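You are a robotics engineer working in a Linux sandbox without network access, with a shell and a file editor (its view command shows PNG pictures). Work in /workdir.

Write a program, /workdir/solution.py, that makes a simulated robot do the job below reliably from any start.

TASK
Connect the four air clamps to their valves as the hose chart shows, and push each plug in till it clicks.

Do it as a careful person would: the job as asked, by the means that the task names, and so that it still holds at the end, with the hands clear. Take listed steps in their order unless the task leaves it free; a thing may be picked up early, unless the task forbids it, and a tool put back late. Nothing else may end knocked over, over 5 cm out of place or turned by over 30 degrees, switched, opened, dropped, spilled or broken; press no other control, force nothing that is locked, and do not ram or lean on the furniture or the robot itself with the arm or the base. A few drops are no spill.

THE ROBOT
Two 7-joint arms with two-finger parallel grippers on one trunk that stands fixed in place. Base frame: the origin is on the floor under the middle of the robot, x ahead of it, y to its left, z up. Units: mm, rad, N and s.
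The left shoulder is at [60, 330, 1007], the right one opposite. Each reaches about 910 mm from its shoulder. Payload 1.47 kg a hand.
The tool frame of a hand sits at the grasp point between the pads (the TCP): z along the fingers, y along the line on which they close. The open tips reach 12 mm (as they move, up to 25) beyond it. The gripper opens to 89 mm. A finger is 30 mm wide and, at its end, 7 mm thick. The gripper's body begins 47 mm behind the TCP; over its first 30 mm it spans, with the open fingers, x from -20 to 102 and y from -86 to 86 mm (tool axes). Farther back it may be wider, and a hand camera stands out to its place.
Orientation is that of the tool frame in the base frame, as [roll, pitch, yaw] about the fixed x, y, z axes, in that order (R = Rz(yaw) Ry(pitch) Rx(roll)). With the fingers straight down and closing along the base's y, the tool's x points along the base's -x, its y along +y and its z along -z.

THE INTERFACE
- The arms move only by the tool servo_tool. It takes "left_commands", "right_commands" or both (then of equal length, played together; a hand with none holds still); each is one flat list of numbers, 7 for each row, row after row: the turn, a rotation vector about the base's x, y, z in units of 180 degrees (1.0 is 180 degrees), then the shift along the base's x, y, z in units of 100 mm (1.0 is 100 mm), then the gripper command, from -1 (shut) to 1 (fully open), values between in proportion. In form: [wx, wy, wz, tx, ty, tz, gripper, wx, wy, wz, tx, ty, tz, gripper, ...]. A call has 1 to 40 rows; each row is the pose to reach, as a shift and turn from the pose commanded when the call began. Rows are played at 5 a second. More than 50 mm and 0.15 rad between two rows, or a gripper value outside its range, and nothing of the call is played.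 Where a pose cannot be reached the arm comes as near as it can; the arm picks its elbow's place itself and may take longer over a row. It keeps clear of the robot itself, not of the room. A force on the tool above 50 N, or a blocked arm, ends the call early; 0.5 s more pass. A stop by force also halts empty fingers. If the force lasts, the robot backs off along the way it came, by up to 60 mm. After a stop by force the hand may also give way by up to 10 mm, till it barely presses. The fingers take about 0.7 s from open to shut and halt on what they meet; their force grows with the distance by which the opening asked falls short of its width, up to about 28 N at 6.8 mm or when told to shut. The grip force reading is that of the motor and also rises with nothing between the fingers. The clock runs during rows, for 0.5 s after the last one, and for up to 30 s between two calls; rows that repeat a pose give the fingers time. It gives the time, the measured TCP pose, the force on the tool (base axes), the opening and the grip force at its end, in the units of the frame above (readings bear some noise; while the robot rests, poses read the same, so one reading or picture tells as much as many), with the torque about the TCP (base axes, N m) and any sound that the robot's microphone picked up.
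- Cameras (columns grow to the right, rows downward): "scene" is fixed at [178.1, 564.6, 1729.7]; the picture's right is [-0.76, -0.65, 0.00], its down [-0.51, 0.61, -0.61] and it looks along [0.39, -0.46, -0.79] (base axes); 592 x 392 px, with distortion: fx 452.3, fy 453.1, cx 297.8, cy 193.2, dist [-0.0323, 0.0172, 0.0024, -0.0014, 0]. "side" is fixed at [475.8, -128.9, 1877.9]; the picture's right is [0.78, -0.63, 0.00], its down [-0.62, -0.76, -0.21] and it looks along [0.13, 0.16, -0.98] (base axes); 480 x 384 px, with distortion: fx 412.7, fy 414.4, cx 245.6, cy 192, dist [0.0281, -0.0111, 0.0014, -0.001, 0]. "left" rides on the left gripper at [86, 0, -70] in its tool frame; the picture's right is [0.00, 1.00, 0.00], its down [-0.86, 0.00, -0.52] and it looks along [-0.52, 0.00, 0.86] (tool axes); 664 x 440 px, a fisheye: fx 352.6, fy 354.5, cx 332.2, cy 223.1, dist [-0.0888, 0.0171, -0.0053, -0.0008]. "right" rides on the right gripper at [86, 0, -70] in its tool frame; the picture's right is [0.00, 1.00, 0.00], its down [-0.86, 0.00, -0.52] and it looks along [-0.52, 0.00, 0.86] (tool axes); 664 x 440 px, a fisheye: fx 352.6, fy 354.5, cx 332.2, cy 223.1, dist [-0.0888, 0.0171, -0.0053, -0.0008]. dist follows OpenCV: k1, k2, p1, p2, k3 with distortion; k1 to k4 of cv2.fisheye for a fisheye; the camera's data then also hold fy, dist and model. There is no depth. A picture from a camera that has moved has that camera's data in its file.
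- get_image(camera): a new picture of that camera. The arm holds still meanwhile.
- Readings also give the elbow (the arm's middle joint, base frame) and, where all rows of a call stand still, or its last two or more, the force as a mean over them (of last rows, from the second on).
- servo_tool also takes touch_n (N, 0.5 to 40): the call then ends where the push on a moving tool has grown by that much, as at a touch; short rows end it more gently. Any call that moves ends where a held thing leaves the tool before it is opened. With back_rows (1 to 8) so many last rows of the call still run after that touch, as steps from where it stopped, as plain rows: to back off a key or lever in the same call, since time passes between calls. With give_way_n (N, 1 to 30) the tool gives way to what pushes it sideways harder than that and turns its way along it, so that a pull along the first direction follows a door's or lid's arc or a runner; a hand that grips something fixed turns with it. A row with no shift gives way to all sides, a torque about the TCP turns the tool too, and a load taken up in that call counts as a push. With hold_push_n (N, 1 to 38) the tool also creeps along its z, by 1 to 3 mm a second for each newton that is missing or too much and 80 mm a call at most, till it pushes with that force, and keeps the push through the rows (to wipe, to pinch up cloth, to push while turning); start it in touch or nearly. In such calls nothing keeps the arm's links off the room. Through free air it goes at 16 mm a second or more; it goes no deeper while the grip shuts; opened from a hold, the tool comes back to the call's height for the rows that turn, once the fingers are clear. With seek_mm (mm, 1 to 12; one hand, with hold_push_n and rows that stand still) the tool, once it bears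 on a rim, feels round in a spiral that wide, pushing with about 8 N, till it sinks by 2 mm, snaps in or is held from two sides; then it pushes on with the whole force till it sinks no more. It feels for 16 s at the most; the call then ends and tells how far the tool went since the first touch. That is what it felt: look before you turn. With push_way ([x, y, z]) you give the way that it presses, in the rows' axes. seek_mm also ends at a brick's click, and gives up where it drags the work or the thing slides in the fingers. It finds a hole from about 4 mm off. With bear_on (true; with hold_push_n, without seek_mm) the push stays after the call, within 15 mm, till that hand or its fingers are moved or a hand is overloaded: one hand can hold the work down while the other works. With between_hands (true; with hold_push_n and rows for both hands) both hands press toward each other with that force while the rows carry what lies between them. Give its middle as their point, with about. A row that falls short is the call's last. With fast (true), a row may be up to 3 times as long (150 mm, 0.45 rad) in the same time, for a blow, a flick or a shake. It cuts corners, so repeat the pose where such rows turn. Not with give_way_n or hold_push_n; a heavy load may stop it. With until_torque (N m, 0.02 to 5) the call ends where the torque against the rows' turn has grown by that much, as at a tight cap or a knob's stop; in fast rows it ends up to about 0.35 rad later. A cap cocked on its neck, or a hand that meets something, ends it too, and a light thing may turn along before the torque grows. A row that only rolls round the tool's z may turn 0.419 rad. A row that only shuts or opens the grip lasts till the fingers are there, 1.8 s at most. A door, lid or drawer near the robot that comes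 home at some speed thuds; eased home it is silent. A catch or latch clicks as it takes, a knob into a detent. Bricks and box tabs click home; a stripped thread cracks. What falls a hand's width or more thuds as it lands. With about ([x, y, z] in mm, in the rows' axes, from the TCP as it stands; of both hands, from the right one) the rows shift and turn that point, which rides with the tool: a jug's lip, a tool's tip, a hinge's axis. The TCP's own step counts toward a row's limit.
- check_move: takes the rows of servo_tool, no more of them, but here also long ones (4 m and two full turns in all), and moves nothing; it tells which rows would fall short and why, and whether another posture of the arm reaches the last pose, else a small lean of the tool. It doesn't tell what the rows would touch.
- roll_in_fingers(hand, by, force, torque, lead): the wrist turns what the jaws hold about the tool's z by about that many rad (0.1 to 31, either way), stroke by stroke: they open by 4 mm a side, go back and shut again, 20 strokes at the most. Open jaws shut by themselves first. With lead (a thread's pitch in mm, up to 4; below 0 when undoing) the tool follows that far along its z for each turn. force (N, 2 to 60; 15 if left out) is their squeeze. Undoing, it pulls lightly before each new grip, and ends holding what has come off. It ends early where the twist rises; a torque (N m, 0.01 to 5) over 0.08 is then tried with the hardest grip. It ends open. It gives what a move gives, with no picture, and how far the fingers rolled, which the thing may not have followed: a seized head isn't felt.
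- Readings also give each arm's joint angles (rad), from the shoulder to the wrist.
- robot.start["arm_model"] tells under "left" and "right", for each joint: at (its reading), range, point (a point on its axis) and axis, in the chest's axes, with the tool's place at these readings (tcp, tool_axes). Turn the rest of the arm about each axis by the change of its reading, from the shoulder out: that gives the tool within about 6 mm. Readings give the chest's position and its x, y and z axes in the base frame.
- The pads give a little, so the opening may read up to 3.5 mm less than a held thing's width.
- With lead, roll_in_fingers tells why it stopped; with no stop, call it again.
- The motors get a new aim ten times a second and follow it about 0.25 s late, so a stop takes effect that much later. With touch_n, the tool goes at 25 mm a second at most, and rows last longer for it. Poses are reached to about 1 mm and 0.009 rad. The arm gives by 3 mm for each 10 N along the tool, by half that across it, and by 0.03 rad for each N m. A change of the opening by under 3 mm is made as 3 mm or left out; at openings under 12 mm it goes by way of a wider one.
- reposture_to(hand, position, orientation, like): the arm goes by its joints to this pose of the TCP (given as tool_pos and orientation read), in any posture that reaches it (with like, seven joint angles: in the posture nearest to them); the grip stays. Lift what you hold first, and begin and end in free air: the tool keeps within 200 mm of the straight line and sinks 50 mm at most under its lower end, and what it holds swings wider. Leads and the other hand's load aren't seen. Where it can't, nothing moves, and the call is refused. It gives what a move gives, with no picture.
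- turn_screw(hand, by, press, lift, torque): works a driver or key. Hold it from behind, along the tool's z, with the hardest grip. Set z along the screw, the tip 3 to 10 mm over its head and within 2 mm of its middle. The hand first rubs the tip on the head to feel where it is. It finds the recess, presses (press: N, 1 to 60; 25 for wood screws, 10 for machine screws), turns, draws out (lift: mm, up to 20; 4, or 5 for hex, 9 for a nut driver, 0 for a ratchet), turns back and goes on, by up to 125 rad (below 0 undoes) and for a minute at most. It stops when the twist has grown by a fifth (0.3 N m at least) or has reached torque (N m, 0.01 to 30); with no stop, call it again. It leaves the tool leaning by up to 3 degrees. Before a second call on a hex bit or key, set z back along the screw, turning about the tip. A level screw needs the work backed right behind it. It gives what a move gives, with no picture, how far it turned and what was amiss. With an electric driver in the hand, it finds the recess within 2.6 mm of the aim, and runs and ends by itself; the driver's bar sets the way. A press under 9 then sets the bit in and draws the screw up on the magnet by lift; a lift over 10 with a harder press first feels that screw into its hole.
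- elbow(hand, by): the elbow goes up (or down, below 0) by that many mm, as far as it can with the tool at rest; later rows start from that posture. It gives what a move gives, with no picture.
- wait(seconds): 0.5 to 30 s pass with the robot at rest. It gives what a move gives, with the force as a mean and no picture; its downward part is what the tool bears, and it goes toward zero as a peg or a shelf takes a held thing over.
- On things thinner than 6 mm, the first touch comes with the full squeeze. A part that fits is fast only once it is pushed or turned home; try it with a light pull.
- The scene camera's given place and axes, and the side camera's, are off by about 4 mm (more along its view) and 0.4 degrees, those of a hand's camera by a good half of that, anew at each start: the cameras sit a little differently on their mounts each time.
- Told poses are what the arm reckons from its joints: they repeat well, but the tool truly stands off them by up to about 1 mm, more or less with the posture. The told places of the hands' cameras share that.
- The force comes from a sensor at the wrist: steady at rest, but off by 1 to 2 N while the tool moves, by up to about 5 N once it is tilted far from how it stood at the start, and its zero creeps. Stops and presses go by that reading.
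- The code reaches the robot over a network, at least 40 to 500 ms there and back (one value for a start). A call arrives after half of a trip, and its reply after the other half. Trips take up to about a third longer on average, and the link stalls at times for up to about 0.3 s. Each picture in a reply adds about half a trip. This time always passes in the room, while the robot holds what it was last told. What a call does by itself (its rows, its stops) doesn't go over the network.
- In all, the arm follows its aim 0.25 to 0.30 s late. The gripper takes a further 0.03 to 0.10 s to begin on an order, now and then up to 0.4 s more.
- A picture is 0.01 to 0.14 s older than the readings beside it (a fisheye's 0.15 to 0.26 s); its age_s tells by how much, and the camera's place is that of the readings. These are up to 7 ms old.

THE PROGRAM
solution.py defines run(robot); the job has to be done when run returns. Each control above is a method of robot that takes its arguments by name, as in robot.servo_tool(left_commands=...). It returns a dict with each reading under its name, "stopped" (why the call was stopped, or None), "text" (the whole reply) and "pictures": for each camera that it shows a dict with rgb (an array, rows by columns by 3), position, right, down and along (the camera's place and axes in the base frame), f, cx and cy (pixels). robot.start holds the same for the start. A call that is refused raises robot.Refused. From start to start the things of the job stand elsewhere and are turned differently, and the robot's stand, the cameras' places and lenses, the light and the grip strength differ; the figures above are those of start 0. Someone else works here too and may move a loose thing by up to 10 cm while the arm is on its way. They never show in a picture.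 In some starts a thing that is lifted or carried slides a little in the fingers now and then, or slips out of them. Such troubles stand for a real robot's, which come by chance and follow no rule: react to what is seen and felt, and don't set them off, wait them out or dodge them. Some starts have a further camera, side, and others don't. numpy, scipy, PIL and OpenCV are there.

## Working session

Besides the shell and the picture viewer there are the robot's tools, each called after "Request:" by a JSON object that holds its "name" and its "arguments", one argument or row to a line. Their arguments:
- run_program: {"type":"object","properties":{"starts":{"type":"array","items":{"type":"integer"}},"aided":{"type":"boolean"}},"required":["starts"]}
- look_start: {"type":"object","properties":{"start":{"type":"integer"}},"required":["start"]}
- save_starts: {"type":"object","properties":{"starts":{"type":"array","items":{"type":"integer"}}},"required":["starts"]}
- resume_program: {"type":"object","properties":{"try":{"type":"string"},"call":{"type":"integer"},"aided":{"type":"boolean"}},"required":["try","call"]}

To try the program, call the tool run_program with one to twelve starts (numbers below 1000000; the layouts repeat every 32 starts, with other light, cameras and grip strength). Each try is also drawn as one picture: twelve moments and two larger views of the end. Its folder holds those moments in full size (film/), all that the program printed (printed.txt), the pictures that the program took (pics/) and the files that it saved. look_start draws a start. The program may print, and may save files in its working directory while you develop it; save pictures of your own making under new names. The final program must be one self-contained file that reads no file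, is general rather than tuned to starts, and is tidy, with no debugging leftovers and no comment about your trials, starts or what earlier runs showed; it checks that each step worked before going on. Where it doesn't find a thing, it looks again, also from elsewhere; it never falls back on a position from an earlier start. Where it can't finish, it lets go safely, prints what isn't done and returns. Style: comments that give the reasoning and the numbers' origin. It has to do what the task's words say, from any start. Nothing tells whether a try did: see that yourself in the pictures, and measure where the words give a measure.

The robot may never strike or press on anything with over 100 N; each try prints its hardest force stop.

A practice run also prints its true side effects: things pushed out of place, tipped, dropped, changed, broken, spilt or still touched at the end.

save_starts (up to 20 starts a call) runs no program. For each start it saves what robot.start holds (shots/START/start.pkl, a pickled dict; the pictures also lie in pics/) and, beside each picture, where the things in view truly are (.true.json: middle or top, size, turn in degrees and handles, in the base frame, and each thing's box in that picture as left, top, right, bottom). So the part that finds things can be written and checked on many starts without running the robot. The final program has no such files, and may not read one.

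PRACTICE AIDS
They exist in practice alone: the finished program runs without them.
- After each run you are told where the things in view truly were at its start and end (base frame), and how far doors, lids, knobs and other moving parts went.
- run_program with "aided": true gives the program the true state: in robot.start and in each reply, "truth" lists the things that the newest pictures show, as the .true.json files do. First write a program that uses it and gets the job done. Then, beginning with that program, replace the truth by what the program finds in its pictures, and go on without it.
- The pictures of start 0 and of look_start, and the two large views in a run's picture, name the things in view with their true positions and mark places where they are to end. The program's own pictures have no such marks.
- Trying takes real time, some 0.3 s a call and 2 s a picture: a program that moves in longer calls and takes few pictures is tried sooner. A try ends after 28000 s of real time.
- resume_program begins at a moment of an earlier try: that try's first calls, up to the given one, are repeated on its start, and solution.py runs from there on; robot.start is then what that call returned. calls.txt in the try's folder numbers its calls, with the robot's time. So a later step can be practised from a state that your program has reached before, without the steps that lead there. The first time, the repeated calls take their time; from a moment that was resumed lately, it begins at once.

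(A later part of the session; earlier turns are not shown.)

```bash
cd /workdir; cat src/b_plate.py src/c_bench.py
```

```text
# ---------------------------------------------------------------- the plate

# The fixture, measured from pictures (mm): two rows of four blocks, each block
# with a blue port on the left and a yellow one on the right.
ROW_X = {"clamp": -43.5, "valve": 43.5}
BLOCK_PITCH, PORT_PITCH = 80.0, 36.0
PORTS = [(row, block, colour) for row in ROW_X for block in range(4) for colour in COLOURS]
PORT_LAYOUT = np.array([[ROW_X[row], (1.5 - block) * BLOCK_PITCH + (0.5 - COLOURS.index(colour)) * PORT_PITCH, 0]
                        for row, block, colour in PORTS])
PORT_HEIGHT = 53.0          # a collar's top over the bench
BENCH_GUESS = 740.0         # a usual bench height; only the first search uses it
SPOKES = np.array([heading(a) for a in np.arange(12) * np.pi / 6])


class Plate:
    """The fixture's pose: x, y, z of the middle between the ports' mouths, and yaw."""

    def __init__(self, pose):
        self.centre, self.axes = np.array(pose[:3]), turn(UP * pose[3])
        self.bench = pose[2] - PORT_HEIGHT
        self.mouths = self.centre + PORT_LAYOUT @ self.axes.T

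    def mouth(self, port):
        return self.mouths[PORTS.index(port)]

    def local(self, points):
        return (points - self.centre) @ self.axes


def hole_scores(view, points):
    """How much each point looks like an open port's middle, 0 to 1.

    The hole is a dark disc of 2.8 mm radius in a brass ring, and has to be
    darker than that ring nearly all round, which print and shadows are not.
    """
    middle = view.sample(view.grey, points[..., None, :] + 1.2 * SPOKES[::3]).mean(-1)
    ring = view.sample(view.grey, points[..., None, :] + 4.3 * SPOKES)
    ring = np.sort(ring, -1)[..., 1]
    return np.clip((ring - middle) / (ring + 15), 0, 1)


def warmth(rgb):
    """Red against blue, -1 (blue) to 1 (yellow); shadow and light hardly change it."""
    return (rgb[..., 0] - rgb[..., 2]) / (rgb[..., 0] + rgb[..., 2] + 10)


def search_plate(view):
    """A rough pose of the plate from one picture, or None."""
    grid = Grid((400, 1000), (-450, 450), BENCH_GUESS + PORT_HEIGHT, 1.5)
    holes = hole_scores(view, grid.points)
    collars = view.sample(warmth(view.rgb), grid.points[..., None, :] + 6.3 * SPOKES[::2]).mean(-1)
    # Spreading the peaks by 6 mm allows for the camera's error and the guessed height.
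    maps = {colour: cv2.dilate((holes * ramp(sign * collars, 0.05, 0.25)).astype(np.float32), np.ones((9, 9)))
            for colour, sign in zip(COLOURS, (-1, 1))}
    best = (0, None)
    for yaw in np.radians(np.arange(-30, 31, 1.5)):
        votes = sum(np.roll(maps[port[2]], -np.rint(offset[:2] / grid.step).astype(int), (0, 1))
                    for port, offset in zip(PORTS, PORT_LAYOUT @ turn(UP * yaw).T))
        votes = cv2.blur(votes, (5, 5))
        peak = np.unravel_index(votes.argmax(), votes.shape)
        best = max(best, (votes[peak], (*grid.points[peak], yaw)), key=lambda b: b[0])
    # An open port scores about 0.5, so this asks for half of the sixteen.
    return np.array(best[1]) if best[0] > 4 else None


def spot_holes(view, plate, reach):
    """Indices and pixels of the open ports that show within reach (mm) of their place."""
    patch = Grid((-reach, reach + 0.1), (-reach, reach + 0.1), 0, 0.5).points.reshape(-1, 3)
    disc = Grid((-4, 4.1), (-4, 4.1), 0, 0.25).points.reshape(-1, 3)
    disc = disc[np.linalg.norm(disc, axis=1) <= 4]
    indices, pixels = [], []
    for index, mouth in enumerate(plate.mouths):
        scores = hole_scores(view, mouth + patch)
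        if scores.max() < 0.25:
            continue
        middle = mouth + patch[scores.argmax()]
        for _ in range(3):
            grey = view.sample(view.grey, middle + disc)
            dark = np.maximum((grey.min() + np.percentile(grey, 75)) / 2 - grey, 0) + 1e-6
            middle = middle + dark @ disc / dark.sum()
        indices.append(index)
        pixels.append(view.project(middle))
    return indices, np.reshape(pixels, (-1, 2))


def fit_plate(views, pose):
    """Fits the plate's pose and the camera's mounting error to the ports in several views.

    Returns the plate, the mount and how many holes agree with them.
    """
    # The mount's spread is the robot's stated one: 0.25 degrees and 2 mm, more along the view.
    spread = np.array([0.004, 0.004, 0.004, 2.0, 2.0, 4.0])
    x = np.r_[pose, np.zeros(6)]
    for reach in (9, 3):
        seen = [spot_holes(view, Plate(x), reach) for view in views]

        def errors(x):
            mouths, parts = Plate(x).mouths, []
            for view, (indices, pixels) in zip(views, seen):
                view.remount(x[4:])
                parts.append((view.project(mouths[indices]) - pixels).ravel())
            return np.r_[np.concatenate(parts), x[4:] / spread]

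        x = least_squares(errors, x, loss="soft_l1", x_scale=np.r_[1, 1, 1, 0.004, spread]).x
        misses = np.linalg.norm(errors(x)[:-6].reshape(-1, 2), axis=1)
    return Plate(x), x[4:], int((misses < 2).sum())


# ------------------------------------------------- plugs and hoses on the bench

# A plug, measured from pictures (mm). Lengths count from its neck, where the
# coloured boot meets the steel hexagon; the nipple is the last 9 mm.
PLUG_TIP, PLUG_HEX, PLUG_BOOT = 32.0, 23.0, 12.0
PLUG_AXIS = 5.5             # a lying plug's axis over the bench
HOSE_LENGTH = 345.0         # from boot to boot
HOSE_STEP = 5.0             # hoses are traced in steps of this length


class Plug:
    """A plug that lies on the bench."""

    def __init__(self, colour, neck, angle, score):
        self.colour, self.neck, self.angle, self.score = colour, neck, angle, score
        self.way, self.side = heading(angle), heading(angle + np.pi / 2)

    def at(self, along, across=0.0):
        return self.neck + np.multiply.outer(along, self.way) + np.multiply.outer(across, self.side)

    def distance(self, other):
        """How far the two ends lie from those of another plug, on average."""
        ends = np.array([-PLUG_BOOT, PLUG_TIP])
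        return np.linalg.norm(self.at(ends) - other.at(ends), axis=1).mean()


def lattice(along, across):
    return np.array(list(itertools.product(along, across)), float)


BOOT_SPOTS = np.r_[lattice((-2.5, -4.5, -6.5), (-3, 0, 3)), lattice((-9,), (-2, 2))]
HEX_SPOTS = lattice(np.arange(3, 22, 3), (-3.5, 0, 3.5))
FLANK_SPOTS = lattice(np.arange(3, 22, 3), (-10, 10))
TAIL_SPOTS = lattice((-12, -15, -18), (0,))


class Map:
    """The bench from above, from pictures that were all taken from one point."""

    def __init__(self, views, plate, x, y, step=1.0):
        self.plate, self.eye = plate, views[0].pos
        self.grid = Grid(x, y, plate.bench + PLUG_AXIS, step)
        # The plate hides the bench under its base and, seen aslant, behind its blocks.
        self.on_plate = False
        for height, margin in ((0, 0), (PORT_HEIGHT, 12)):
            share = height / (self.eye[2] - plate.bench)
            local = plate.local(self.grid.points + share * (self.eye - self.grid.points))
            self.on_plate |= (np.abs(local[..., 0] + 33) < 108 - margin) & (np.abs(local[..., 1]) < 170 - margin)
        rgb = np.zeros(local.shape, np.float32)
        quality = np.zeros(local.shape[:2])
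        for view in views:
            uv = view.project(self.grid.points)
            colours, margin = lookup(view.rgb, uv), self.margin(uv, len(views) > 1)
            # Most of what is in view is bench; dividing by it takes out the colour cast.
            lit = (margin > 0) & ~self.on_plate & (colours.sum(-1) > 150)
            if lit.any():
                better = margin > quality
                rgb[better] = (150 * colours / np.median(colours[lit], 0))[better]
                quality = np.maximum(quality, margin)
        # Against the bench, steel reads -0.12, a blue boot -0.55 and a yellow one 0.6.
        self.rgb, self.tint = rgb, warmth(rgb)
        self.colour = {"blue": ramp(-self.tint, 0.16, 0.45), "yellow": ramp(self.tint, 0.05, 0.45)}
        soft = cv2.GaussianBlur(self.tint, (0, 0), 0.7 / step)
        self.steel = ramp(-soft, 0.03, 0.08) * (1 - ramp(-soft, 0.18, 0.26))
        bare = (np.abs(soft) < 0.08) & (rgb.mean(-1) > 70) & ~self.on_plate
        self.room = step * cv2.distanceTransform(bare.astype(np.uint8), cv2.DIST_L2, 5)

    @staticmethod
    def margin(uv, fingers_open):
        """Pixels to the picture's rim, its dark corners or the open fingers."""
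        u, v = np.abs(uv[..., 0] - 332), uv[..., 1]
        margin = np.minimum(np.minimum(v, 420 - v), 325 - np.hypot(u, v - 223))
        return np.minimum(margin, np.maximum(265 - v, 105 - u)) if fingers_open else margin

    def spots(self, image, poses, spots):
        """The image's mean over spots in a plug's own axes, for poses (x, y, angle)."""
        cos, sin = np.cos(poses[..., 2:]), np.sin(poses[..., 2:])
        points = np.stack([poses[..., :1] + cos * spots[:, 0] - sin * spots[:, 1],
                           poses[..., 1:2] + sin * spots[:, 0] + cos * spots[:, 1]], -1)
        return self.grid.sample(image, points).mean(-1)

    def plug_scores(self, colour, poses):
        paint = self.colour[colour]
        # The blurred edge of a blue hose has steel's tint, hence no paint on the hexagon.
        steel = self.spots(self.steel, poses, HEX_SPOTS) - self.spots(paint, poses, HEX_SPOTS)
        return (self.spots(paint, poses, BOOT_SPOTS) * steel
                * (1 - 0.8 * self.spots(self.steel, poses, FLANK_SPOTS))
                * (0.7 + 0.3 * self.spots(paint, poses, TAIL_SPOTS)))

    def settle(self, colour, pose):
        """Refines a plug's pose: centred across it, and along it on the boot's face."""
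        paint = self.colour[colour]
        # Other hoses are left out, so that one beside the plug doesn't draw the fit.
        steel = ramp(-self.tint, 0.02, 0.09) * (1 - np.maximum(*self.colour.values()))
        hexagon, boot = np.arange(4, 23, 2), np.arange(-10, -1, 2)
        for size in (1.0, 0.5, 0.25, 0.12):
            poses = pose + np.array(list(itertools.product(range(-2, 3), repeat=3))) * size * [0.8, 0.8, 0.05]
            fit = (self.spots(paint, poses, lattice(np.arange(-2.5, 0, 0.5), range(-3, 4)))
                   - self.spots(paint, poses, lattice(np.arange(0.5, 3, 0.5), range(-3, 4))))
            for across in range(9):
                weight = 0.5 * np.cos(across * np.pi / 11)
                fit += weight * (1.5 * self.spots(steel, poses, lattice(hexagon, (-across, across)))
                                 + 0.7 * self.spots(paint, poses, lattice(boot, (-0.8 * across, 0.8 * across)))
                                 + 0.3 * self.spots(steel, poses, lattice((26, 28), (-0.5 * across, 0.5 * across))))
            pose = poses[fit.argmax()]
        neck = np.array([pose[0], pose[1], self.plate.bench + PLUG_AXIS])
        # The boot's face is seen at its top, 4.5 mm over the axis: take out that parallax.
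        sight, way = self.eye - neck, heading(pose[2])
        return neck + way * 4.5 * (sight @ way) / sight[2], wrap(pose[2])

    def plugs(self, least=0.25):
        """The plugs on the bench, the clearest first."""
        offsets = np.array(list(itertools.product((-2, 0, 2), (-2, 0, 2), np.arange(0, 2 * np.pi, 0.1))))
        offsets[:, :2] += 4.5 * np.stack([np.cos(offsets[:, 2]), np.sin(offsets[:, 2])], 1)
        found = []
        for colour in COLOURS:
            # Boots are the places where the colour is wider than a hose.
            wide = cv2.GaussianBlur(self.colour[colour], (0, 0), 3 / self.grid.step)
            window = np.ones((int(5 / self.grid.step),) * 2)
            peaks = (wide > 0.4) & (wide == cv2.dilate(wide, window)) & ~self.on_plate
            for x, y, _ in self.grid.points[peaks]:
                poses = offsets + [x, y, 0]
                scores = self.plug_scores(colour, poses)
                if scores.max() > least:
                    found.append((scores.max(), colour, poses[scores.argmax()]))
        plugs = []
        for score, colour, pose in sorted(found, key=lambda f: -f[0]):
            middle = pose[:2] + 10 * heading(pose[2])[:2]
            if all(np.linalg.norm(plug.at(10)[:2] - middle) > 10 for plug in plugs):
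                plugs.append(Plug(colour, *self.settle(colour, pose), score))
        return plugs

    def trace(self, plug, ends):
        """Follows the hose from a plug's boot, by a beam search that favours gentle bends.

        Returns the cheapest path to each of the plugs in ends as (cost, points)
        or None, and the best guess of the whole course.
        """
        own = cv2.GaussianBlur(self.colour[plug.colour], (0, 0), 1.0)
        # Where the other colour crosses, the hose may well run underneath.
        cover = self.colour[COLOURS[1 - COLOURS.index(plug.colour)]]
        cover = ramp(cv2.dilate(cover, np.ones((3, 3))), 0, 0.5)
        hose = np.maximum(0.85 * ramp(own, 0.02, 0.35) + 0.15 * own, 0.6 * cover)
        bends = np.radians([0, -4, 4, -9, 9, -15, 15, -22, 22, -31, 31])
        paths = plug.at(-PLUG_BOOT)[None, None, :2]
        angles, costs, last_bends = np.array([plug.angle + np.pi]), np.zeros(1), np.zeros(1)
        arrivals = [None] * len(ends)
        for count in range(1, int(1.15 * HOSE_LENGTH / HOSE_STEP)):
            new_angles = angles[:, None] + bends
            strides = HOSE_STEP * np.stack([np.cos(new_angles), np.sin(new_angles)], -1)
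            points = paths[:, -1:] + strides
            new_costs = (costs[:, None] + 1 - self.grid.sample(hose, points) + 1.5 * bends ** 2
                         + 1.5 * (bends - last_bends[:, None]) ** 2).ravel()
            order = np.argsort(new_costs)
            cells = np.rint(np.c_[points.reshape(-1, 2) / 2, new_angles.ravel() / 0.15]) @ [1, 2048, 2048 ** 2]
            keep = order[np.sort(np.unique(cells[order], return_index=True)[1])[:250]]
            paths = np.concatenate([paths[keep // len(bends)], points.reshape(-1, 1, 2)[keep]], 1)
            angles, costs, last_bends = new_angles.ravel()[keep], new_costs[keep], bends[keep % len(bends)]
            for i, end in enumerate(ends):
                near = ((np.linalg.norm(paths[:, -1] - end.at(-PLUG_BOOT)[:2], axis=1) < HOSE_STEP)
                        & (np.cos(angles - end.angle) > 0.6))
                cost = costs[near.argmax()] + abs(count * HOSE_STEP - HOSE_LENGTH) / 12
                if near.any() and (arrivals[i] is None or cost < arrivals[i][0]):
                    arrivals[i] = (cost, paths[near.argmax()])
            if count * HOSE_STEP <= 0.6 * HOSE_LENGTH:
                course = paths[0]
        return arrivals, course
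```

```bash
cd /workdir; cat src/e_arm.py src/f_room.py
```

```text
# ------------------------------------------------------------------ the arms

FULL_OPENING = 89.0
FINGER_TIP = 24.7           # the nearly shut fingers' ends lie this far beyond the TCP
FINGER_HALF = 15.0          # half a finger's width
CAMERA_AT = np.array([86.0, 0.0, -70.0])
CAMERA_TILT = 0.543         # the camera looks this far (rad) from the tool's z toward its -x
ELBOW_UP = np.array([0.6, 0.6, -0.3, 1.6, 0.0, 1.0, 0.0])   # the posture that all others are sought near
# Balls (x, y, z, radius in tool axes) that cover the hand behind its fingers, and the camera.
HAND_BALLS = np.array([(0, -28, -30, 18), (0, 28, -30, 18), (0, -50, -60, 22), (0, 50, -60, 22),
                       (0, 0, -70, 30), (0, -28, -100, 36), (0, 28, -100, 36), (0, 0, -150, 42),
                       (0, 0, -200, 46), (0, 0, -250, 50), (94, 0, -83, 22), (62, 0, -115, 14)], float)


class Setback(Exception):
    """A step did not work out; the job goes on from a fresh look."""


def aimed(eye, target, top):
    """The tool pose that puts the camera at eye, with the picture's top toward top."""
    axes = frame(target - eye, top) @ turn([0, CAMERA_TILT, 0])
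    return eye - axes @ CAMERA_AT, axes


class Arm:
    """One arm: its kinematics, its last readings and its moves."""

    def __init__(self, robot, name):
        self.robot, self.name, self.side = robot, name, 1 if name == "left" else -1
        start = robot.start
        model, chest = start["arm_model"][name], np.array(start["chest axes"], float).T
        self.rest, self.limits = np.array(model["at"]), np.array(model["range"])
        self.pivots = np.array(model["point"]) @ chest.T + start["chest position"]
        self.spindles = np.array([unit(chest @ a) for a in model["axis"]])
        self.crosses = np.array([np.cross(np.eye(3), a) for a in self.spindles])
        self.rest_pos = chest @ model["tcp"] + start["chest position"]
        self.rest_axes = Rotation.from_matrix(chest @ np.array(model["tool_axes"]).T).as_matrix()
        self.opening = FULL_OPENING
        self.mount = np.zeros(6)
        self.plate = None
        self.sounds = []
        self.note(start)

    def note(self, reply):
        self.pos = np.array(reply[self.name + "_tool_pos"], float)
        self.axes = Rotation.from_euler("xyz", reply[self.name + "_orientation"]).as_matrix()
        self.force = np.array(reply[self.name + "_force"], float)
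        self.joints = np.array(reply[self.name + "_joint angles"], float)
        self.width, self.stopped = reply[self.name + "_width"], reply["stopped"]
        if reply.get("heard"):
            self.sounds.append(str(reply["heard"]))

    def forward(self, joints):
        """The tool's position and axes, and each joint's point and axis."""
        change = (joints - self.rest)[:, None, None]
        turns = np.eye(3) + np.sin(change) * self.crosses + (1 - np.cos(change)) * self.crosses @ self.crosses
        axes, shift, pivots, spindles = np.eye(3), np.zeros(3), np.zeros((7, 3)), np.zeros((7, 3))
        for i in range(7):
            pivots[i], spindles[i] = axes @ self.pivots[i] + shift, axes @ self.spindles[i]
            axes = axes @ turns[i]
            shift = pivots[i] - axes @ self.pivots[i]
        return axes @ self.rest_pos + shift, axes @ self.rest_axes, pivots, spindles

    def solve(self, pos, axes, near=None):
        """Joint angles for a pose, or None: the elbow-up ones, or those next to near."""
        # The wrist, 247 mm behind the TCP, gets no farther than 725 mm from the shoulder.
        if np.linalg.norm(pos - 247 * axes[:, 2] - self.pivots[0]) > 720:
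            return None
        low, high = self.limits[:, 0] + 0.08, self.limits[:, 1] - 0.08
        low[3] = 0.55       # the elbow stays bent: stretched out, the arm cannot steer its tool
        joints = (ELBOW_UP if near is None else near).copy()
        for count in range(50):
            here, here_axes, pivots, spindles = self.forward(joints)
            error = np.r_[(pos - here) / 300, turn_between(here_axes, axes)]
            if np.abs(error).max() < 2e-3 and (near is not None or count > 10):
                joints[6] = wrap(joints[6]) if near is None else joints[6]
                return joints if low[6] < joints[6] < high[6] else None
            jacobian = np.vstack([np.cross(spindles, here - pivots).T / 300, spindles.T])
            for _ in range(2):
                inverse = jacobian.T @ np.linalg.inv(jacobian @ jacobian.T + 1e-3 * np.eye(6))
                step = inverse @ error
                if near is None and count < 30:
                    step += 0.3 * (np.eye(7) - inverse @ jacobian)[:, :6] @ (ELBOW_UP - joints)[:6]
                stuck = np.r_[(((joints <= low) & (step < 0)) | ((joints >= high) & (step > 0)))[:6], False]
                if not stuck.any():
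                    break
                jacobian[:, stuck] = 0
            joints += step / max(1, np.abs(step).max() / 0.4)
            joints[:6] = np.clip(joints, low, high)[:6]
        return None

    def balls(self, joints):
        """Centres and radii of balls that cover the hand, the wrist and the forearm."""
        pos, axes, pivots, _ = self.forward(joints)
        forearm = np.linspace(pivots[3], pivots[5], 5)
        return np.r_[pos + HAND_BALLS[:, :3] @ axes.T, forearm], np.r_[HAND_BALLS[:, 3], [60] * 5]

    def send(self, rows, **options):
        """Plays rows of (turn, shift) from the pose last commanded."""
        grip = float(np.clip(2 * self.opening / FULL_OPENING - 1, -1, 1))
        numbers = [float(v) for spin, shift in rows for v in (*spin / np.pi, *shift / 100, grip)]
        self.note(self.robot.servo_tool(**{self.name + "_commands": numbers}, **options))

    def follow(self, poses, step=40.0, **options):
        """Goes through poses in straight lines, in rows of at most step mm and 0.13 rad."""
        waypoints, (pos, axes) = [], (self.pos, self.axes)
        for next_pos, next_axes in poses:
            spin = turn_between(axes, next_axes)
            count = int(max(np.linalg.norm(next_pos - pos) / step, np.linalg.norm(spin) / 0.13)) + 1
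            waypoints += [(pos + (next_pos - pos) * k / count, turn(spin * k / count) @ axes)
                          for k in range(1, count + 1)]
            pos, axes = next_pos, next_axes
        for first in range(0, len(waypoints), 40):
            self.send([(turn_between(self.axes, a), p - self.pos) for p, a in waypoints[first:first + 40]], **options)
            if self.stopped:
                break

    def travel(self, *poses, step=40.0):
        """Follows poses through free air and makes sure of having arrived."""
        self.follow(poses, step)
        pos, axes = poses[-1]
        if self.stopped or np.linalg.norm(pos - self.pos) > 8 or np.linalg.norm(turn_between(self.axes, axes)) > 0.1:
            raise Setback(f"the {self.name} arm fell short of a pose ({self.stopped})")

    def swing(self, joints):
        """Goes to a posture by the joints."""
        pos, axes, _, _ = self.forward(joints)
        try:
            self.note(self.robot.reposture_to(
                hand=self.name, position=pos.tolist(), like=joints.tolist(),
                orientation=Rotation.from_matrix(axes).as_euler("xyz").tolist()))
        except self.robot.Refused as refusal:
            raise Setback(f"the {self.name} arm was refused a posture ({refusal})")
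        if self.stopped:
            raise Setback(f"the {self.name} arm was stopped ({self.stopped})")

    def set_opening(self, opening):
        self.opening = opening
        self.send([(np.zeros(3), np.zeros(3))] * 2)

    def look(self):
        # A picture is up to 0.26 s old, so the hand has to stand still before it.
        self.note(self.robot.wait(seconds=0.5))
        return View(self.robot.get_image(camera=self.name)["pictures"][self.name], self.mount)


# ------------------------------------------------------------ keeping clear

def box_distance(points, low, high):
    return np.linalg.norm(np.maximum(np.maximum(low - points, points - high), 0), axis=1)


class Room:
    """What the arms have to keep clear of: bench, plate, standing plugs and chart."""

    def __init__(self):
        self.plate = None
        self.chart = None
        self.filled = []

    def clearance(self, arm, joints):
        """The gap (mm) between an arm and the nearest of these things."""
        centres, radii = arm.balls(joints)
        if self.plate is None:
            # Before anything is known, allow for things 120 mm tall on the bench.
            return (centres[:, 2] - BENCH_GUESS - 120 - radii).min()
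        local = self.plate.local(centres)
        gaps = [centres[:, 2] - self.plate.bench,
                box_distance(local, [-140, -170, -60], [75, 170, 15 - PORT_HEIGHT]),
                box_distance(local, [-125, -156, -60], [72, 156, 0])]
        for port in self.filled:
            mouth = self.plate.mouth(port)
            gaps.append(box_distance(centres, mouth - [7, 7, 0], mouth + [7, 7, 40]))
        if self.chart is not None:
            gaps.append(self.chart.distance(centres))
        return (np.min(gaps, 0) - radii).min()

    def posture(self, arm, pose, gap=8, near=None):
        """Joint angles for a pose at which the arm is clear by gap, or None."""
        joints = arm.solve(*pose, near)
        return joints if joints is not None and self.clearance(arm, joints) >= gap else None

    def track(self, arm, joints, poses, gap=8):
        """The posture after going through poses without a change of branch, or None."""
        for pose in poses:
            joints = None if joints is None else self.posture(arm, pose, gap, joints)
        return joints

    def swing_is_clear(self, arm, start, end):
        """Whether a move by the joints keeps well over the bench and the hoses' arches."""
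        floor = (BENCH_GUESS if self.plate is None else self.plate.bench) + 130
        for joints in np.linspace(start, end, 14)[1:-1]:
            pos, axes, _, _ = arm.forward(joints)
            tip = pos + FINGER_TIP * axes[:, 2]
            if tip[2] < floor or self.clearance(arm, joints) < 35:
                return False
            if self.chart is not None and self.chart.distance(tip[None])[0] < 50:
                return False
        return True
```

```bash
cd /workdir; cat src/g_job.py
```

```text
# ------------------------------------------------------------------- the job

GRASP_AT = 12.0             # the fingers' corner goes to the middle of the hexagon
GRASP_OPENING = 26.0        # 6 mm to spare on either side of the hexagon
CORNER_GAP = 1.0            # the fingers' corner over the bench when they shut
SLANTS = np.radians([30, 25, 35, 40])       # angles between a held plug and the fingers
SAFE_HEIGHT = 190.0         # finger tips over the bench between steps
CARRY_HEIGHT = 70.0         # a carried plug's tip over the mouths: standing plugs reach 35 mm
INNER_GAP = 22.0            # and just before it goes down


def holding(way, front, slant):
    """Tool axes that hold a plug pointing along way, the camera on its front side."""
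    return frame(np.cos(slant) * way - np.sin(slant) * front, np.sin(slant) * way + np.cos(slant) * front)


def corner_pose(point, axes):
    """The tool pose that puts the fingers' lowest corner at a point."""
    x = FINGER_HALF * np.clip(-50 * axes[2, 0], -1, 1)
    return point - axes @ [x, 0, FINGER_TIP], axes


def shifted(pose, shift):
    return pose[0] + shift, pose[1]


class Grasp:
    """How a lying plug is taken: low from behind, by the fingers' corner.

    The fingers then stand only slant off the plug's axis, so that the hand can
    go down between the other plugs once the plug is upright.
    """

    def __init__(self, plug, slant):
        self.plug, self.slant = plug, slant
        corner = plug.at(GRASP_AT) + (CORNER_GAP - PLUG_AXIS) * UP
        self.pose = corner_pose(corner, holding(plug.way, UP, slant))
        self.hover = shifted(self.pose, 55 * UP - 30 * plug.way)
        self.tip = (plug.at(PLUG_TIP) - self.pose[0]) @ self.pose[1]     # in tool axes

    def tip_pose(self, point, axes):
        return point - axes @ self.tip, axes

    def upright(self, point, front):
        return self.tip_pose(point, holding(-UP, heading(front), self.slant))

    def carry(self, stations):
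        """Poses that lift the plug through stations of (its tip's place, pitch, yaw)."""
        tip = self.plug.at(PLUG_TIP)
        keys = np.array([np.r_[point, pitch, yaw] for point, pitch, yaw in [(tip + 25 * UP, 0, 0)] + stations])
        steps = [keys[0]]
        for last, key in zip(keys, keys[1:]):
            count = int(max(np.linalg.norm((key - last)[:3]) / 80, np.linalg.norm((key - last)[3:]) / 0.4)) + 1
            steps += list(np.linspace(last, key, count + 1)[1:])
        return [self.tip_pose(step[:3], turn(UP * step[4]) @ turn(self.plug.side * step[3]) @ self.pose[1])
                for step in steps]

    def first_carry(self, mouth, yaw, outward):
        """Hangs the other plug up, and lays it out straight on the way to the port."""
        tip = self.plug.at(PLUG_TIP)
        inward = wrap(outward + np.pi - self.plug.angle)
        hang = np.r_[(mouth + 240 * heading(outward))[:2], tip[2] + 290]
        return self.carry([(np.r_[(tip + hang)[:2] / 2, tip[2] + 250], 0.2, inward / 2), (hang, np.pi / 2, inward),
                           (mouth + 70 * UP + 25 * heading(outward), np.pi / 2, yaw),
                           (mouth + INNER_GAP * UP, np.pi / 2, yaw)])

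    def second_carry(self, mouth, yaw, anchor):
        """Goes over the hose's other port in an arc that leaves the hose no slack to snag."""
        tip = self.plug.at(PLUG_TIP)
        return self.carry([((tip + anchor) / 2 + 170 * UP, 0.5, 0.3 * yaw), (anchor + 190 * UP, np.pi / 2, 0.75 * yaw),
                           (mouth + CARRY_HEIGHT * UP, np.pi / 2, yaw), (mouth + INNER_GAP * UP, np.pi / 2, yaw)])


class Job:
    def __init__(self, robot):
        self.robot = robot
        self.arms = {name: Arm(robot, name) for name in ("left", "right")}
        self.room = Room()

    # Getting about

    def rise(self, arm):
        """Lifts the hand to the safe height, drawing it in where the reach needs it."""
        bench = BENCH_GUESS if self.room.plate is None else self.room.plate.bench
        lack = bench + SAFE_HEIGHT - (arm.pos + FINGER_TIP * arm.axes[:, 2])[2]
        if lack > 10:
            inward = heading(azimuth(arm.pivots[0] - arm.pos))
            poses = [(arm.pos + lack * UP + back * inward, arm.axes) for back in (0, 30, 60, 100)]
            arm.travel(next((p for p in poses if self.room.track(arm, arm.joints, [p], 0) is not None), poses[-1]))

    def go(self, arm, pose):
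        """Brings the empty hand to a pose from above."""
        self.rise(arm)
        bench = BENCH_GUESS if self.room.plate is None else self.room.plate.bench
        lack = max(0, bench + SAFE_HEIGHT - (pose[0] + FINGER_TIP * pose[1][:, 2])[2])
        inward = heading(azimuth(arm.pivots[0] - pose[0]))
        for back in (0, 30, 60, 100):
            above = self.room.posture(arm, shifted(pose, lack * UP + back * inward))
            if above is not None:
                break
        else:
            raise Setback(f"the {arm.name} arm cannot reach a pose")
        if not self.room.swing_is_clear(arm, arm.joints, above):
            # Drawn in and up, the hand can turn as it likes.
            for joints in (arm.joints, above):
                arm.swing(np.r_[joints[0], 0.0, -0.3, 1.5, 0.0, 1.3, joints[6]])
        arm.swing(above)
        if lack + back > 0:
            arm.travel(pose)

    def look(self, arm, eye, target, top):
        """A picture from eye; the hand rolls a little where the wrist needs that."""
        poses = [aimed(np.array(eye, float), np.array(target, float), turn(UP * roll) @ top)
                 for roll in (0, 0.25, -0.25, 0.5, -0.5, 0.8, -0.8)]
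        self.go(arm, next((p for p in poses if self.room.posture(arm, p) is not None), poses[0]))
        return arm.look()

    def park(self, arm):
        self.go(arm, (np.array([380.0, 520.0 * arm.side, 1080.0]), frame(-UP, [0, -arm.side, 0])))

    # Finding things

    def find_plate(self, arm):
        """Finds the ports, and this hand's camera error, from four different views."""
        s = arm.side
        for y in (50, -150, 250):
            view = self.look(arm, [500, s * max(y + 30, 0), BENCH_GUESS + 340], [660, s * y, BENCH_GUESS], [-1, 0, 0])
            pose = search_plate(view)
            if pose is not None:
                break
        else:
            raise Setback("the plate was not found")
        middle = pose[:3]
        near = np.array([middle[0], s * max(s * middle[1], 40), middle[2]])
        views = [view] + [self.look(arm, near + eye, middle, top) for eye, top in (
            ([-110, 30 * s, 235], [-1, -0.5 * s, 0]), ([-30, 70 * s, 260], [0, -s, 0]), ([10, 0, 260], [1, 0, 0]))]
        arm.plate, arm.mount, agreeing = fit_plate(views, pose)
        if agreeing < 32:
            raise Setback("the ports do not fit the plate")
        self.room.plate = self.room.plate or arm.plate
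        return views

    def survey(self, arm, shift=(0, 0, 0)):
        """Maps the arm's side of the bench from two pictures taken from one point."""
        plate, s = arm.plate, arm.side
        below = np.array([plate.centre[0] + 20, plate.centre[1] + 280 * s, plate.bench])
        eye, top = below + 340 * UP + shift, np.array([0, -s, 0])
        poses = [aimed(eye, below + [0, s * y, 0], top) for y in (170, -50)]
        self.go(arm, poses[0])
        if arm.opening < FULL_OPENING:
            arm.set_opening(FULL_OPENING)
        views = [arm.look()]
        arm.travel(poses[1])
        views.append(arm.look())
        y = sorted([plate.centre[1], plate.centre[1] + 620 * s])
        return Map(views, plate, (plate.centre[0] - 220, plate.centre[0] + 300), y)

    # Planning

    def plan_grasp(self, arm, plug, port, anchor=None):
        """A grasp and a turn that bring a plug to a port, or None."""
        mouth = arm.plate.mouth(port)
        # By choice the camera faces the robot, a little off the wrist's dead angle:
        # the fingers then shut along the row, and the arm reaches farthest.
        fronts = -arm.side * np.radians([175, 160, 145, 130, 110, 90, 215, 230, 250, 270])
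        for slant in SLANTS:
            grasp = Grasp(plug, slant)
            joints = self.room.track(arm, self.room.posture(arm, grasp.hover), [grasp.pose], 6)
            if joints is None:
                continue
            for front in fronts:
                if self.room.posture(arm, grasp.upright(mouth - 16 * UP, front), 4) is None:
                    continue
                short = wrap(front - plug.angle)
                for yaw in (short, short - 2 * np.pi * np.sign(short)):
                    if abs(yaw) < 5 and self.room.track(arm, joints, self.route(arm, grasp, yaw, port, anchor), 4) is not None:
                        return grasp, yaw
        return None

    @staticmethod
    def route(arm, grasp, yaw, port, anchor):
        mouth = arm.plate.mouth(port)
        if anchor is None:
            return grasp.first_carry(mouth, yaw, arm.side * np.radians(80))
        return grasp.second_carry(mouth, yaw, arm.plate.mouth(anchor))

    @staticmethod
    def clutter(bench, plug):
        """How much of other hoses and plugs lies where the fingers take a plug, 0 to 1."""
        pose = np.r_[plug.neck[:2], plug.angle]
        paint = np.maximum(*bench.colour.values())
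        across = [bench.spots(image, pose, lattice(np.arange(1, 20), (side,)))
                  for image, sides in ((paint, range(-20, 21, 2)), (bench.steel, (-20, -17, -14, 14, 17, 20)))
                  for side in sides]
        return max(across)

    def plan_tow(self, arm, bench, plug, port, anchor):
        """Where to take a plug's hose and where to lay the plug so that it can be grasped."""
        _, course = bench.trace(plug, [])
        course = np.c_[course, np.full(len(course), arm.plate.bench + 0.5)]
        things = np.maximum(np.maximum(*bench.colour.values()), bench.steel)
        options = []
        for index in range(4, 14):
            way = unit(course[index - 1] - course[index + 1])
            busy = max(bench.spots(things, np.r_[course[index, :2], azimuth(way)], lattice(range(-14, 15, 2), (side,)))
                       for side in (-17, -14, -11, -8, 8, 11, 14, 17))
            for skew, slant, flip in itertools.product((0, -25, 25, -50, 50), (90, 70, 110, 55, 42), (0, 1)):
                cost = 20 * busy + 0.3 * index + abs(skew) / 30 + abs(slant - 80) / 40
                options.append((cost, index, azimuth(way) + np.radians(skew), np.radians(slant), flip))
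        spots = self.staging_spots(arm, bench, plug, port, anchor)
        tried = set()
        for _, index, angle, slant, flip in sorted(options):
            key = (index // 4, round(angle / 0.3), slant, flip)
            if key in tried:
                continue
            tried.add(key)
            take = corner_pose(course[index], holding(heading(angle + flip * np.pi), UP, slant))
            joints = self.room.track(arm, self.room.posture(arm, shifted(take, 60 * UP)), [take], 6)
            if joints is None:
                continue
            for spot in spots:
                lead = PLUG_BOOT + HOSE_STEP * index
                end = spot.at(-lead) + (3 - PLUG_AXIS) * UP
                start, height = course[index], (lead + 45) * UP
                yaw = wrap(spot.angle - angle)
                over = end + (lead + 25) * spot.way
                poses = [corner_pose(start + height + (over - start) * share, turn(UP * yaw * share) @ take[1])
                         for share in np.linspace(0, 1, 7)]
                poses += [corner_pose(p, poses[-1][1]) for p in (end + 15 * spot.way + 6 * UP, end)]
                if self.room.track(arm, joints, poses, 6) is not None:
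                    return take, poses
        return None

    def staging_spots(self, arm, bench, plug, port, anchor):
        """A few bare places beside the plate from which a plug can be brought to a port."""
        plate, options = arm.plate, []
        goal = plate.mouth(anchor or port)
        for x, y, angle in itertools.product(range(-120, 140, 20), range(200, 440, 20), (90, 60, 30, 0)):
            neck = np.array([plate.centre[0] + x, plate.centre[1] + arm.side * y, plate.bench + PLUG_AXIS])
            spot = Plug(plug.colour, neck, -arm.side * np.radians(angle), 0)
            room = bench.grid.sample(bench.room, spot.at(np.array([-40, -20, 0, 20, 45]))).min()
            stretch = np.linalg.norm((spot.at(-40) - goal)[:2])
            if room > 12 and stretch < 240:
                options.append((max(0, 40 - room) / 5 + stretch / 100 + abs(angle - 60) / 60
                                + abs(wrap(spot.angle - plug.angle)) / 2, len(options), spot))
        spots = []
        for _, _, spot in sorted(options)[:150]:
            # A margin of 25 mm and 15 degrees, since a towed plug does not land exactly.
            beyond = Plug(spot.colour, spot.neck + [25, 0, 0], spot.angle - arm.side * 0.25, 0)
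            if (all(spot.distance(other) > 35 for other in spots)
                    and self.room.posture(arm, Grasp(beyond, SLANTS[0]).pose) is not None
                    and self.plan_grasp(arm, spot, port, anchor)):
                spots.append(spot)
                if len(spots) == 4:
                    break
        return spots

    # Handling

    def touch_down(self, arm, pose):
        """Lowers the fingers' corner to the bench, and lifts it off again by a hair."""
        arm.travel(shifted(pose, 25 * UP), shifted(pose, 7 * UP))
        arm.follow([shifted(pose, -5 * UP)], 1.5, touch_n=3)
        arm.follow([(np.r_[pose[0][:2], arm.pos[2] + CORNER_GAP], pose[1])])

    def tow(self, arm, take, poses):
        arm.opening = 20
        self.go(arm, shifted(take, 60 * UP))
        self.touch_down(arm, take)
        arm.set_opening(0)
        if arm.width < 1:
            raise Setback("the hose was missed")
        arm.travel(*poses, step=20)
        arm.set_opening(22)

    def pick(self, arm, grasp, yaw):
        """Takes a plug after a close look at it; returns the grasp as it was made."""
        self.go(arm, grasp.hover)
        neck = grasp.plug.neck
        close = Map([arm.look()], arm.plate, (neck[0] - 70, neck[0] + 70), (neck[1] - 70, neck[1] + 70), 0.5)
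        seen = [p for p in close.plugs() if p.colour == grasp.plug.colour and p.distance(grasp.plug) < 12]
        if not seen:
            raise Setback("the plug is no longer there")
        made = Grasp(seen[0], grasp.slant)
        arm.opening = GRASP_OPENING
        self.touch_down(arm, made.pose)
        arm.set_opening(0)
        # The hexagon is 11 mm over its flats and 12.7 mm over its corners.
        if not 10.2 < arm.width < 13.6:
            raise Setback(f"the fingers shut to {arm.width} mm, which is not the plug alone")
        return made, yaw + wrap(grasp.plug.angle - made.plug.angle)

    def seat(self, arm, grasp, mouth, front):
        """Sets the nipple into the port, far enough for the plug to stand by itself."""
        arm.travel(grasp.upright(mouth + 4 * UP, front))
        arm.travel(grasp.upright(mouth + 3 * UP, front))
        rest = arm.force
        arm.follow([grasp.upright(mouth - 14 * UP, front)], 1.5, touch_n=7)
        depth = mouth[2] - (arm.pos + arm.axes @ grasp.tip)[2]
        if depth < 2.5:
            raise Setback(f"the nipple went in by {depth:.1f} mm only")
        return rest

    def ease(self, arm, rest):
        """Takes the load off the hand, so that it doesn't jump when it opens."""
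        for _ in range(5):
            load = arm.force - rest
            if np.linalg.norm(load) < 2.5:
                break
            self.lean(arm, -0.8 * load[2], load)

    @staticmethod
    def lean(arm, by, load):
        """Presses down by that many mm more (about 1 N each) and yields to the side load.

        The arm gives mostly in its shoulder. Turning the aim about the shoulder
        makes up for just that, where aiming straight down would bend the plug.
        """
        lever = arm.pos - arm.pivots[0]
        spin = unit(np.cross(UP, lever)) * by / np.hypot(*lever[:2])
        shift = np.cross(spin, lever) + 0.1 * load * [1, 1, 0]
        count = int(abs(by) / 2.5) + 1
        arm.send([(spin * k / count, shift * k / count) for k in range(1, count + 1)])

    def push_home(self, arm, grasp, rest):
        """Takes the standing plug anew, deep between the pads, and pushes it till it clicks."""
        axes, tip = arm.axes, arm.pos + arm.axes @ grasp.tip
        arm.set_opening(19)
        arm.travel((tip + 17 * UP - axes @ [-3, 0, FINGER_TIP], axes), step=8)
        rest = arm.force
        arm.set_opening(0)
        if arm.width < 9:
            raise Setback("the plug did not stay in the port")
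        arm.sounds.clear()
        for _ in range(14):
            load = arm.force - rest
            if "snap" in "".join(arm.sounds) or load[2] > 34:
                break
            self.lean(arm, np.clip(0.5 * (27 - load[2]), 2, 7), load)
        clicked = "snap" in "".join(arm.sounds)
        self.ease(arm, rest)
        if not clicked:
            raise Setback("the plug did not click")

    def insert(self, arm, grasp, yaw, port, anchor):
        mouth, front = arm.plate.mouth(port), grasp.plug.angle + yaw
        arm.look()
        arm.travel(*self.route(arm, grasp, yaw, port, anchor), step=30)
        arm.look()
        if arm.width < 9:
            raise Setback("the plug slipped out of the fingers")
        rest = self.seat(arm, grasp, mouth, front)
        self.ease(arm, rest)
        self.push_home(arm, grasp, rest)
        self.room.filled.append(port)
        arm.set_opening(22)
        arm.travel((arm.pos + 25 * heading(front) + 25 * UP, arm.axes), (arm.pos + 50 * heading(front) + 90 * UP, arm.axes), step=20)

    # Which plugs belong together

    @staticmethod
    def pair_cost(bench, a, b):
        """How badly two plugs do as the two ends of one hose; a clear trace costs about 5."""
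        traces = [bench.trace(one, [other])[0][0] for one, other in ((a, b), (b, a))]
        cost = min([25] + [t[0] for t in traces if t])
        # A hose that nobody has touched lies folded, its plugs side by side.
        offset = b.neck - a.neck
        folded = abs(offset @ a.way) < 14 and 28 < abs(offset @ a.side) < 48 and a.way @ b.way > 0.9
        return cost + (0 if folded else 6)

    def hoses(self, bench, plugs):
        """Pairs of plugs of one colour, as the hoses most likely join them."""
        costs = {(i, j): self.pair_cost(bench, plugs[i], plugs[j])
                 for i, j in itertools.combinations(range(len(plugs)), 2)}
        choices = [pairs for count in range(3) for pairs in itertools.combinations(costs, count)
                   if len({i for pair in pairs for i in pair}) == 2 * count]
        best = min(choices, key=lambda pairs: sum(costs[pair] - 24 for pair in pairs))
        return [(plugs[i], plugs[j]) for i, j in best]

    def free_end(self, bench, plugs, partner, others):
        """Of the plugs of one colour, the one whose hose is plugged in at its other end."""
        def moved(plug, before):
            return min([8] + [plug.distance(old) / 5 for old in before])

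        if not others:
            return min(plugs, key=lambda p: moved(p, [partner]) - 10 * p.score, default=None)
        options = []
        for plug in plugs + [None]:
            for pair in itertools.combinations([p for p in plugs if p is not plug] + [None], 2):
                cost = sum(10 if p is None else moved(p, old) for p, old in zip((plug, *pair), ([partner], others, others)))
                options.append((cost + (20 if pair[1] is None else self.pair_cost(bench, *pair)), len(options), plug))
        return min(options)[2] if options else None

    # The order of work

    def choose(self, arm, bench, links):
        """The link to make next, with the plug to begin with, its partner and the others."""
        plugs, options = bench.plugs(), []
        for link in links:
            mine = [p for p in plugs if p.colour == link[0][2]][:4]
            for pair in self.hoses(bench, mine):
                for first, second in (pair, pair[::-1]):
                    stretch = np.linalg.norm((second.neck - arm.plate.mouth(link[0]))[:2])
                    cost = (12 * self.clutter(bench, first) + 6 * self.clutter(bench, second) + stretch / 80
                            + (0 if self.plan_grasp(arm, first, link[0]) else 3))
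                    options.append((cost, len(options), link, first, second, [p for p in mine if p not in pair]))
        if not options:
            raise Setback("no hose was found")
        return min(options)[2:]

    def bring(self, arm, bench, plug, port, anchor):
        """Plugs a plug in, or else lays it where it can be taken; tells whether it is in."""
        plan = self.plan_grasp(arm, plug, port, anchor)
        if plan and self.clutter(bench, plug) < 0.15:
            self.insert(arm, *self.pick(arm, *plan), port, anchor)
            return True
        tow = self.plan_tow(arm, bench, plug, port, anchor)
        if tow is None:
            raise Setback("the plug is out of reach")
        self.tow(arm, *tow)
        return False

    def recover(self, arm, setback):
        print("trying again:", setback)
        arm.set_opening(GRASP_OPENING)
        self.rise(arm)

    def connect(self, arm, links):
        """Makes one of the links, outer port first; returns it."""
        for _ in range(6):
            try:
                bench = self.survey(arm)
                link, first, partner, others = self.choose(arm, bench, links)
                if self.bring(arm, bench, first, link[0], None):
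                    break
            except Setback as setback:
                self.recover(arm, setback)
        else:
            raise Setback("no plug could be put in")
        for _ in range(6):
            try:
                bench = self.survey(arm)
                plugs = [p for p in bench.plugs() if p.colour == partner.colour]
                second = self.free_end(bench, plugs, partner, others)
                if second is None:
                    raise Setback("the hose's other plug was not found")
                if self.bring(arm, bench, second, link[1], link[0]):
                    return link
            except Setback as setback:
                self.recover(arm, setback)
        raise Setback("a hose's second plug could not be put in")

    def work(self):
        left, right = self.arms["left"], self.arms["right"]
        self.park(right)
        self.find_plate(left)
        self.park(left)
        self.find_plate(right)
        busy = right
        for arm, outer, inner in ((right, ("clamp", 3), ("valve", 1)), (left, ("clamp", 0), ("valve", 2)),
                                  (left, ("valve", 0), ("clamp", 1)), (right, ("valve", 3), ("clamp", 2))):
            if busy is not arm:
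                self.park(busy)
            busy = arm
            links = [((*outer, colour), (*inner, colour)) for colour in COLOURS]
            while links:
                links.remove(self.connect(arm, links))
        self.park(busy)


def run(robot):
    job = Job(robot)
    try:
        job.work()
    except Setback as setback:
        print("not done:", setback)
```

```bash
cd /workdir; cat debug_tail.py exp1.py rr.py mont.py
```

```text
# ======== DEBUG TAIL ========
import time as _t, pickle as _pk, traceback as _tb
np.set_printoptions(precision=1, suppress=True, linewidth=200)
_log = open('log.txt', 'w', buffering=1); _S = {'t': 0, 'n': 0, 'call': 0}
def _L(*a): print('%6.1f #%d' % (_S['t'], _S['call']), *a, file=_log)
def _f(v):
    if isinstance(v, Plug): return '%s(%.0f,%.0f,%.0f|%.2f)' % (v.colour[0], v.neck[0], v.neck[1], np.degrees(v.angle), v.score)
    if isinstance(v, Grasp): return 'G[%s %.0f]' % (_f(v.plug), np.degrees(v.slant))
    if isinstance(v, Arm): return v.name[0]
    if isinstance(v, (Map, View)): return '.'
    if isinstance(v, tuple) and len(v) == 3 and v[0] in ('clamp', 'valve') if isinstance(v, tuple) and v and isinstance(v[0], str) else False: return '%s%d%s' % (v[0][0].upper(), v[1] + 1, v[2][0])
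    if isinstance(v, np.ndarray): return 'R' if v.shape == (3, 3) else str(v) if v.size < 8 else 'arr'
    if isinstance(v, (list, tuple)): return '(' + ' '.join(_f(x) for x in v[:9]) + ')'
    if isinstance(v, (float, np.floating)): return '%.2f' % v
    return str(v)[:150]
def _wrap(cls, name, quiet=False):
    raw = cls.__dict__.get(name)
    if raw is None: return
    static = isinstance(raw, staticmethod); f = getattr(cls, name)
    def g(*a, **k):
        t = _t.process_time(); args = ' '.join(_f(x) for x in a[0 if static else 1:])
        if not quiet: _L('>', name, args)
        try: r = f(*a, **k)
        except Setback as e: _L('!', name, e); raise
        if quiet or r is not None: _L('<', name, args if quiet else '', '=', _f(r), 'cpu %.1f' % (_t.process_time() - t))
        return r
    setattr(cls, name, staticmethod(g) if static else g)
for _n in 'find_plate survey tow pick seat push_home insert connect recover park bring unplug rescue verify sweep'.split(): _wrap(Job, _n)
for _n in 'choose free_end plan_tow staging_spots hoses'.split(): _wrap(Job, _n, True)
def _draw(m, plugs, k=1.3):
    im = np.uint8(np.clip(m.rgb * 1.2, 0, 255))[..., ::-1].copy(); k = k * (1 if m.grid.step < 1 else m.grid.step); im = cv2.resize(im, None, fx=k, fy=k)[::-1, ::-1].copy(); H, W = im.shape[:2]
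    def px(p): g = ((np.asarray(p)[:2] - m.grid.origin) / m.grid.step + .5) * k; return (int(round(W - g[1] - .5)), int(round(H - g[0] - .5)))
    for p in plugs:
        cv2.polylines(im, [np.array([px(p.at(a, l)) for a, l in ((0, -6.3), (23, -6.3), (32, 0), (23, 6.3), (0, 6.3))])], True, (0, 0, 255), 1)
        cv2.putText(im, '%.2f' % p.score, px(p.at(36)), 0, .4, (0, 90, 0), 1)
    cv2.putText(im, '#%d %.0fs' % (_S['call'], _S['t']), (5, 18), 0, .6, (0, 0, 255), 2)
    return im
_plugs = Map.plugs
def _pl(m, *a, **k):
    r = _plugs(m, *a, **k); _L('plugs', _f(r))
    cv2.imwrite('%s_%04d.jpg' % ('m' if m.grid.step >= 1 else 'c', _S['call']), _draw(m, r)); return r
Map.plugs = _pl
class _Spy:
    def __init__(s, r): s.r = r; s.start = r.start; s.Refused = r.Refused
    def __getattr__(s, n):
        def g(**k):
            _S['call'] += 1; r = getattr(s.r, n)(**k); _S['t'] = r.get('time', _S['t'])
            h = k.get('hand') or ('left' if 'left_commands' in k else 'right' if 'right_commands' in k else None)
            if h: _L('   ', n[:5], len(k.get(h + '_commands', [])) // 7, np.array(r[h + '_tool_pos']), 'F', np.array(r[h + '_force']), 'w', r[h + '_width'], 'q', np.array(r[h + '_joint angles']), r['stopped'] or '', r.get('heard') or '', 'SHORT' if 'short' in r['text'] or 'reach' in r['text'] else '')
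            elif r.get('heard'): _L('   ', n, r['heard'])
            return r
        return g
_run = run
def run(robot):
    t = _t.time()
    try: _run(_Spy(robot))
    except Exception: _tb.print_exc(file=_log); print(_tb.format_exc()[-400:])
    print('end t=%.0f real=%.0f calls=%d' % (_S['t'], _t.time() - t, _S['call']))

def run(robot):
    robot=_Spy(robot); j=Job(robot); L,R=j.arms['left'],j.arms['right']
    j.find_plate(R); c=R.plate.centre
    j.look(L,[c[0]-230,c[1]+130,1000],[c[0]-20,c[1]-200,800],[-1,0.7,0])
    def obs(): robot.get_image(camera='left')
    port=('clamp',3,'yellow'); mouth=R.plate.mouth(port)
    b=j.survey(R); link,first,partner,others=j.choose(R,b,[(port,('valve',1,'yellow'))])
    g,yaw=j.pick(R,*j.plan_grasp(R,first,port)); front=g.plug.angle+yaw
    P=j.route(R,g,yaw,port,None); n=len(P)
    for part in (P[:5],P[5:9],P[9:12],P[12:]):
        if part: R.travel(*part,step=30); obs()
    def tip(): return R.pos+R.axes@g.tip-mouth
    def hold(n=3): R.send([(np.zeros(3),np.zeros(3))]*n)
    for off in ((0,0),(0,2),(3,0),(0,-4),(0,0)):
        R.travel(g.upright(mouth+[*off,4],front)); a=tip(); hold(); b_=tip(); hold(); _L('OFF',off,a,b_,tip()); rest=R.force; tot=0
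        for k in range(14):
            load=R.force-rest
            if load[2]>11: break
            if load[2]<1: R.send([(np.zeros(3),np.array([0,0,-1.5]))])
            else: j.lean(R,2,load)
            _L('   T',tip(),R.force-rest)
        j.ease(R,rest); _L('   E',tip(),R.force-rest)
        if off!=(0,0) or not _S.get('x'): R.travel((R.pos+16*UP,R.axes),step=4); _S['x']=1
    R.look()
    for k in range(22):
        load=R.force-rest
        if load[2]>31 or R.sounds: break
        j.lean(R,4 if load[2]<15 else 2,load); _L('   T',tip(),R.force-rest,R.width,R.sounds)
    R.look(); j.ease(R,rest); _L('   E',tip(),R.force-rest); obs()
# offline helpers for runs
import glob,json,re,numpy as np,cv2
from geo import load
import lib
from lib import *
np.set_printoptions(precision=2,suppress=True,linewidth=170)
def files(run): return [f for f in sorted(glob.glob(f'runs/{run}/pics/*.png'),key=lambda f:int(f.split('/')[-1].split('_')[0])) if '/000_' not in f]
def bycall(run):
    c=[int(l.split()[0]) for l in open(f'runs/{run}/calls.txt') if 'get_image' in l]
    return dict(zip(c,files(run)))
def calib(run,h):
    V=[View(load(f)) for f in files(run) if h in f][:4]
    pl,m,n=fit_plate(V,search_plate(V[0])); return pl,m
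import sys,cv2,numpy as np
def montage(ims,cols,out=None):
    h=max(i.shape[0] for i in ims); w=max(i.shape[1] for i in ims)
    rows=(len(ims)+cols-1)//cols
    M=np.zeros((rows*h,cols*w,3),np.uint8)
    for k,i in enumerate(ims):
        M[k//cols*h:k//cols*h+i.shape[0],k%cols*w:k%cols*w+i.shape[1]]=i
    if out: cv2.imwrite(out,M)
    return M
if __name__=='__main__':
    montage([cv2.imread(p) for p in sys.argv[3:]],int(sys.argv[2]),sys.argv[1])
```

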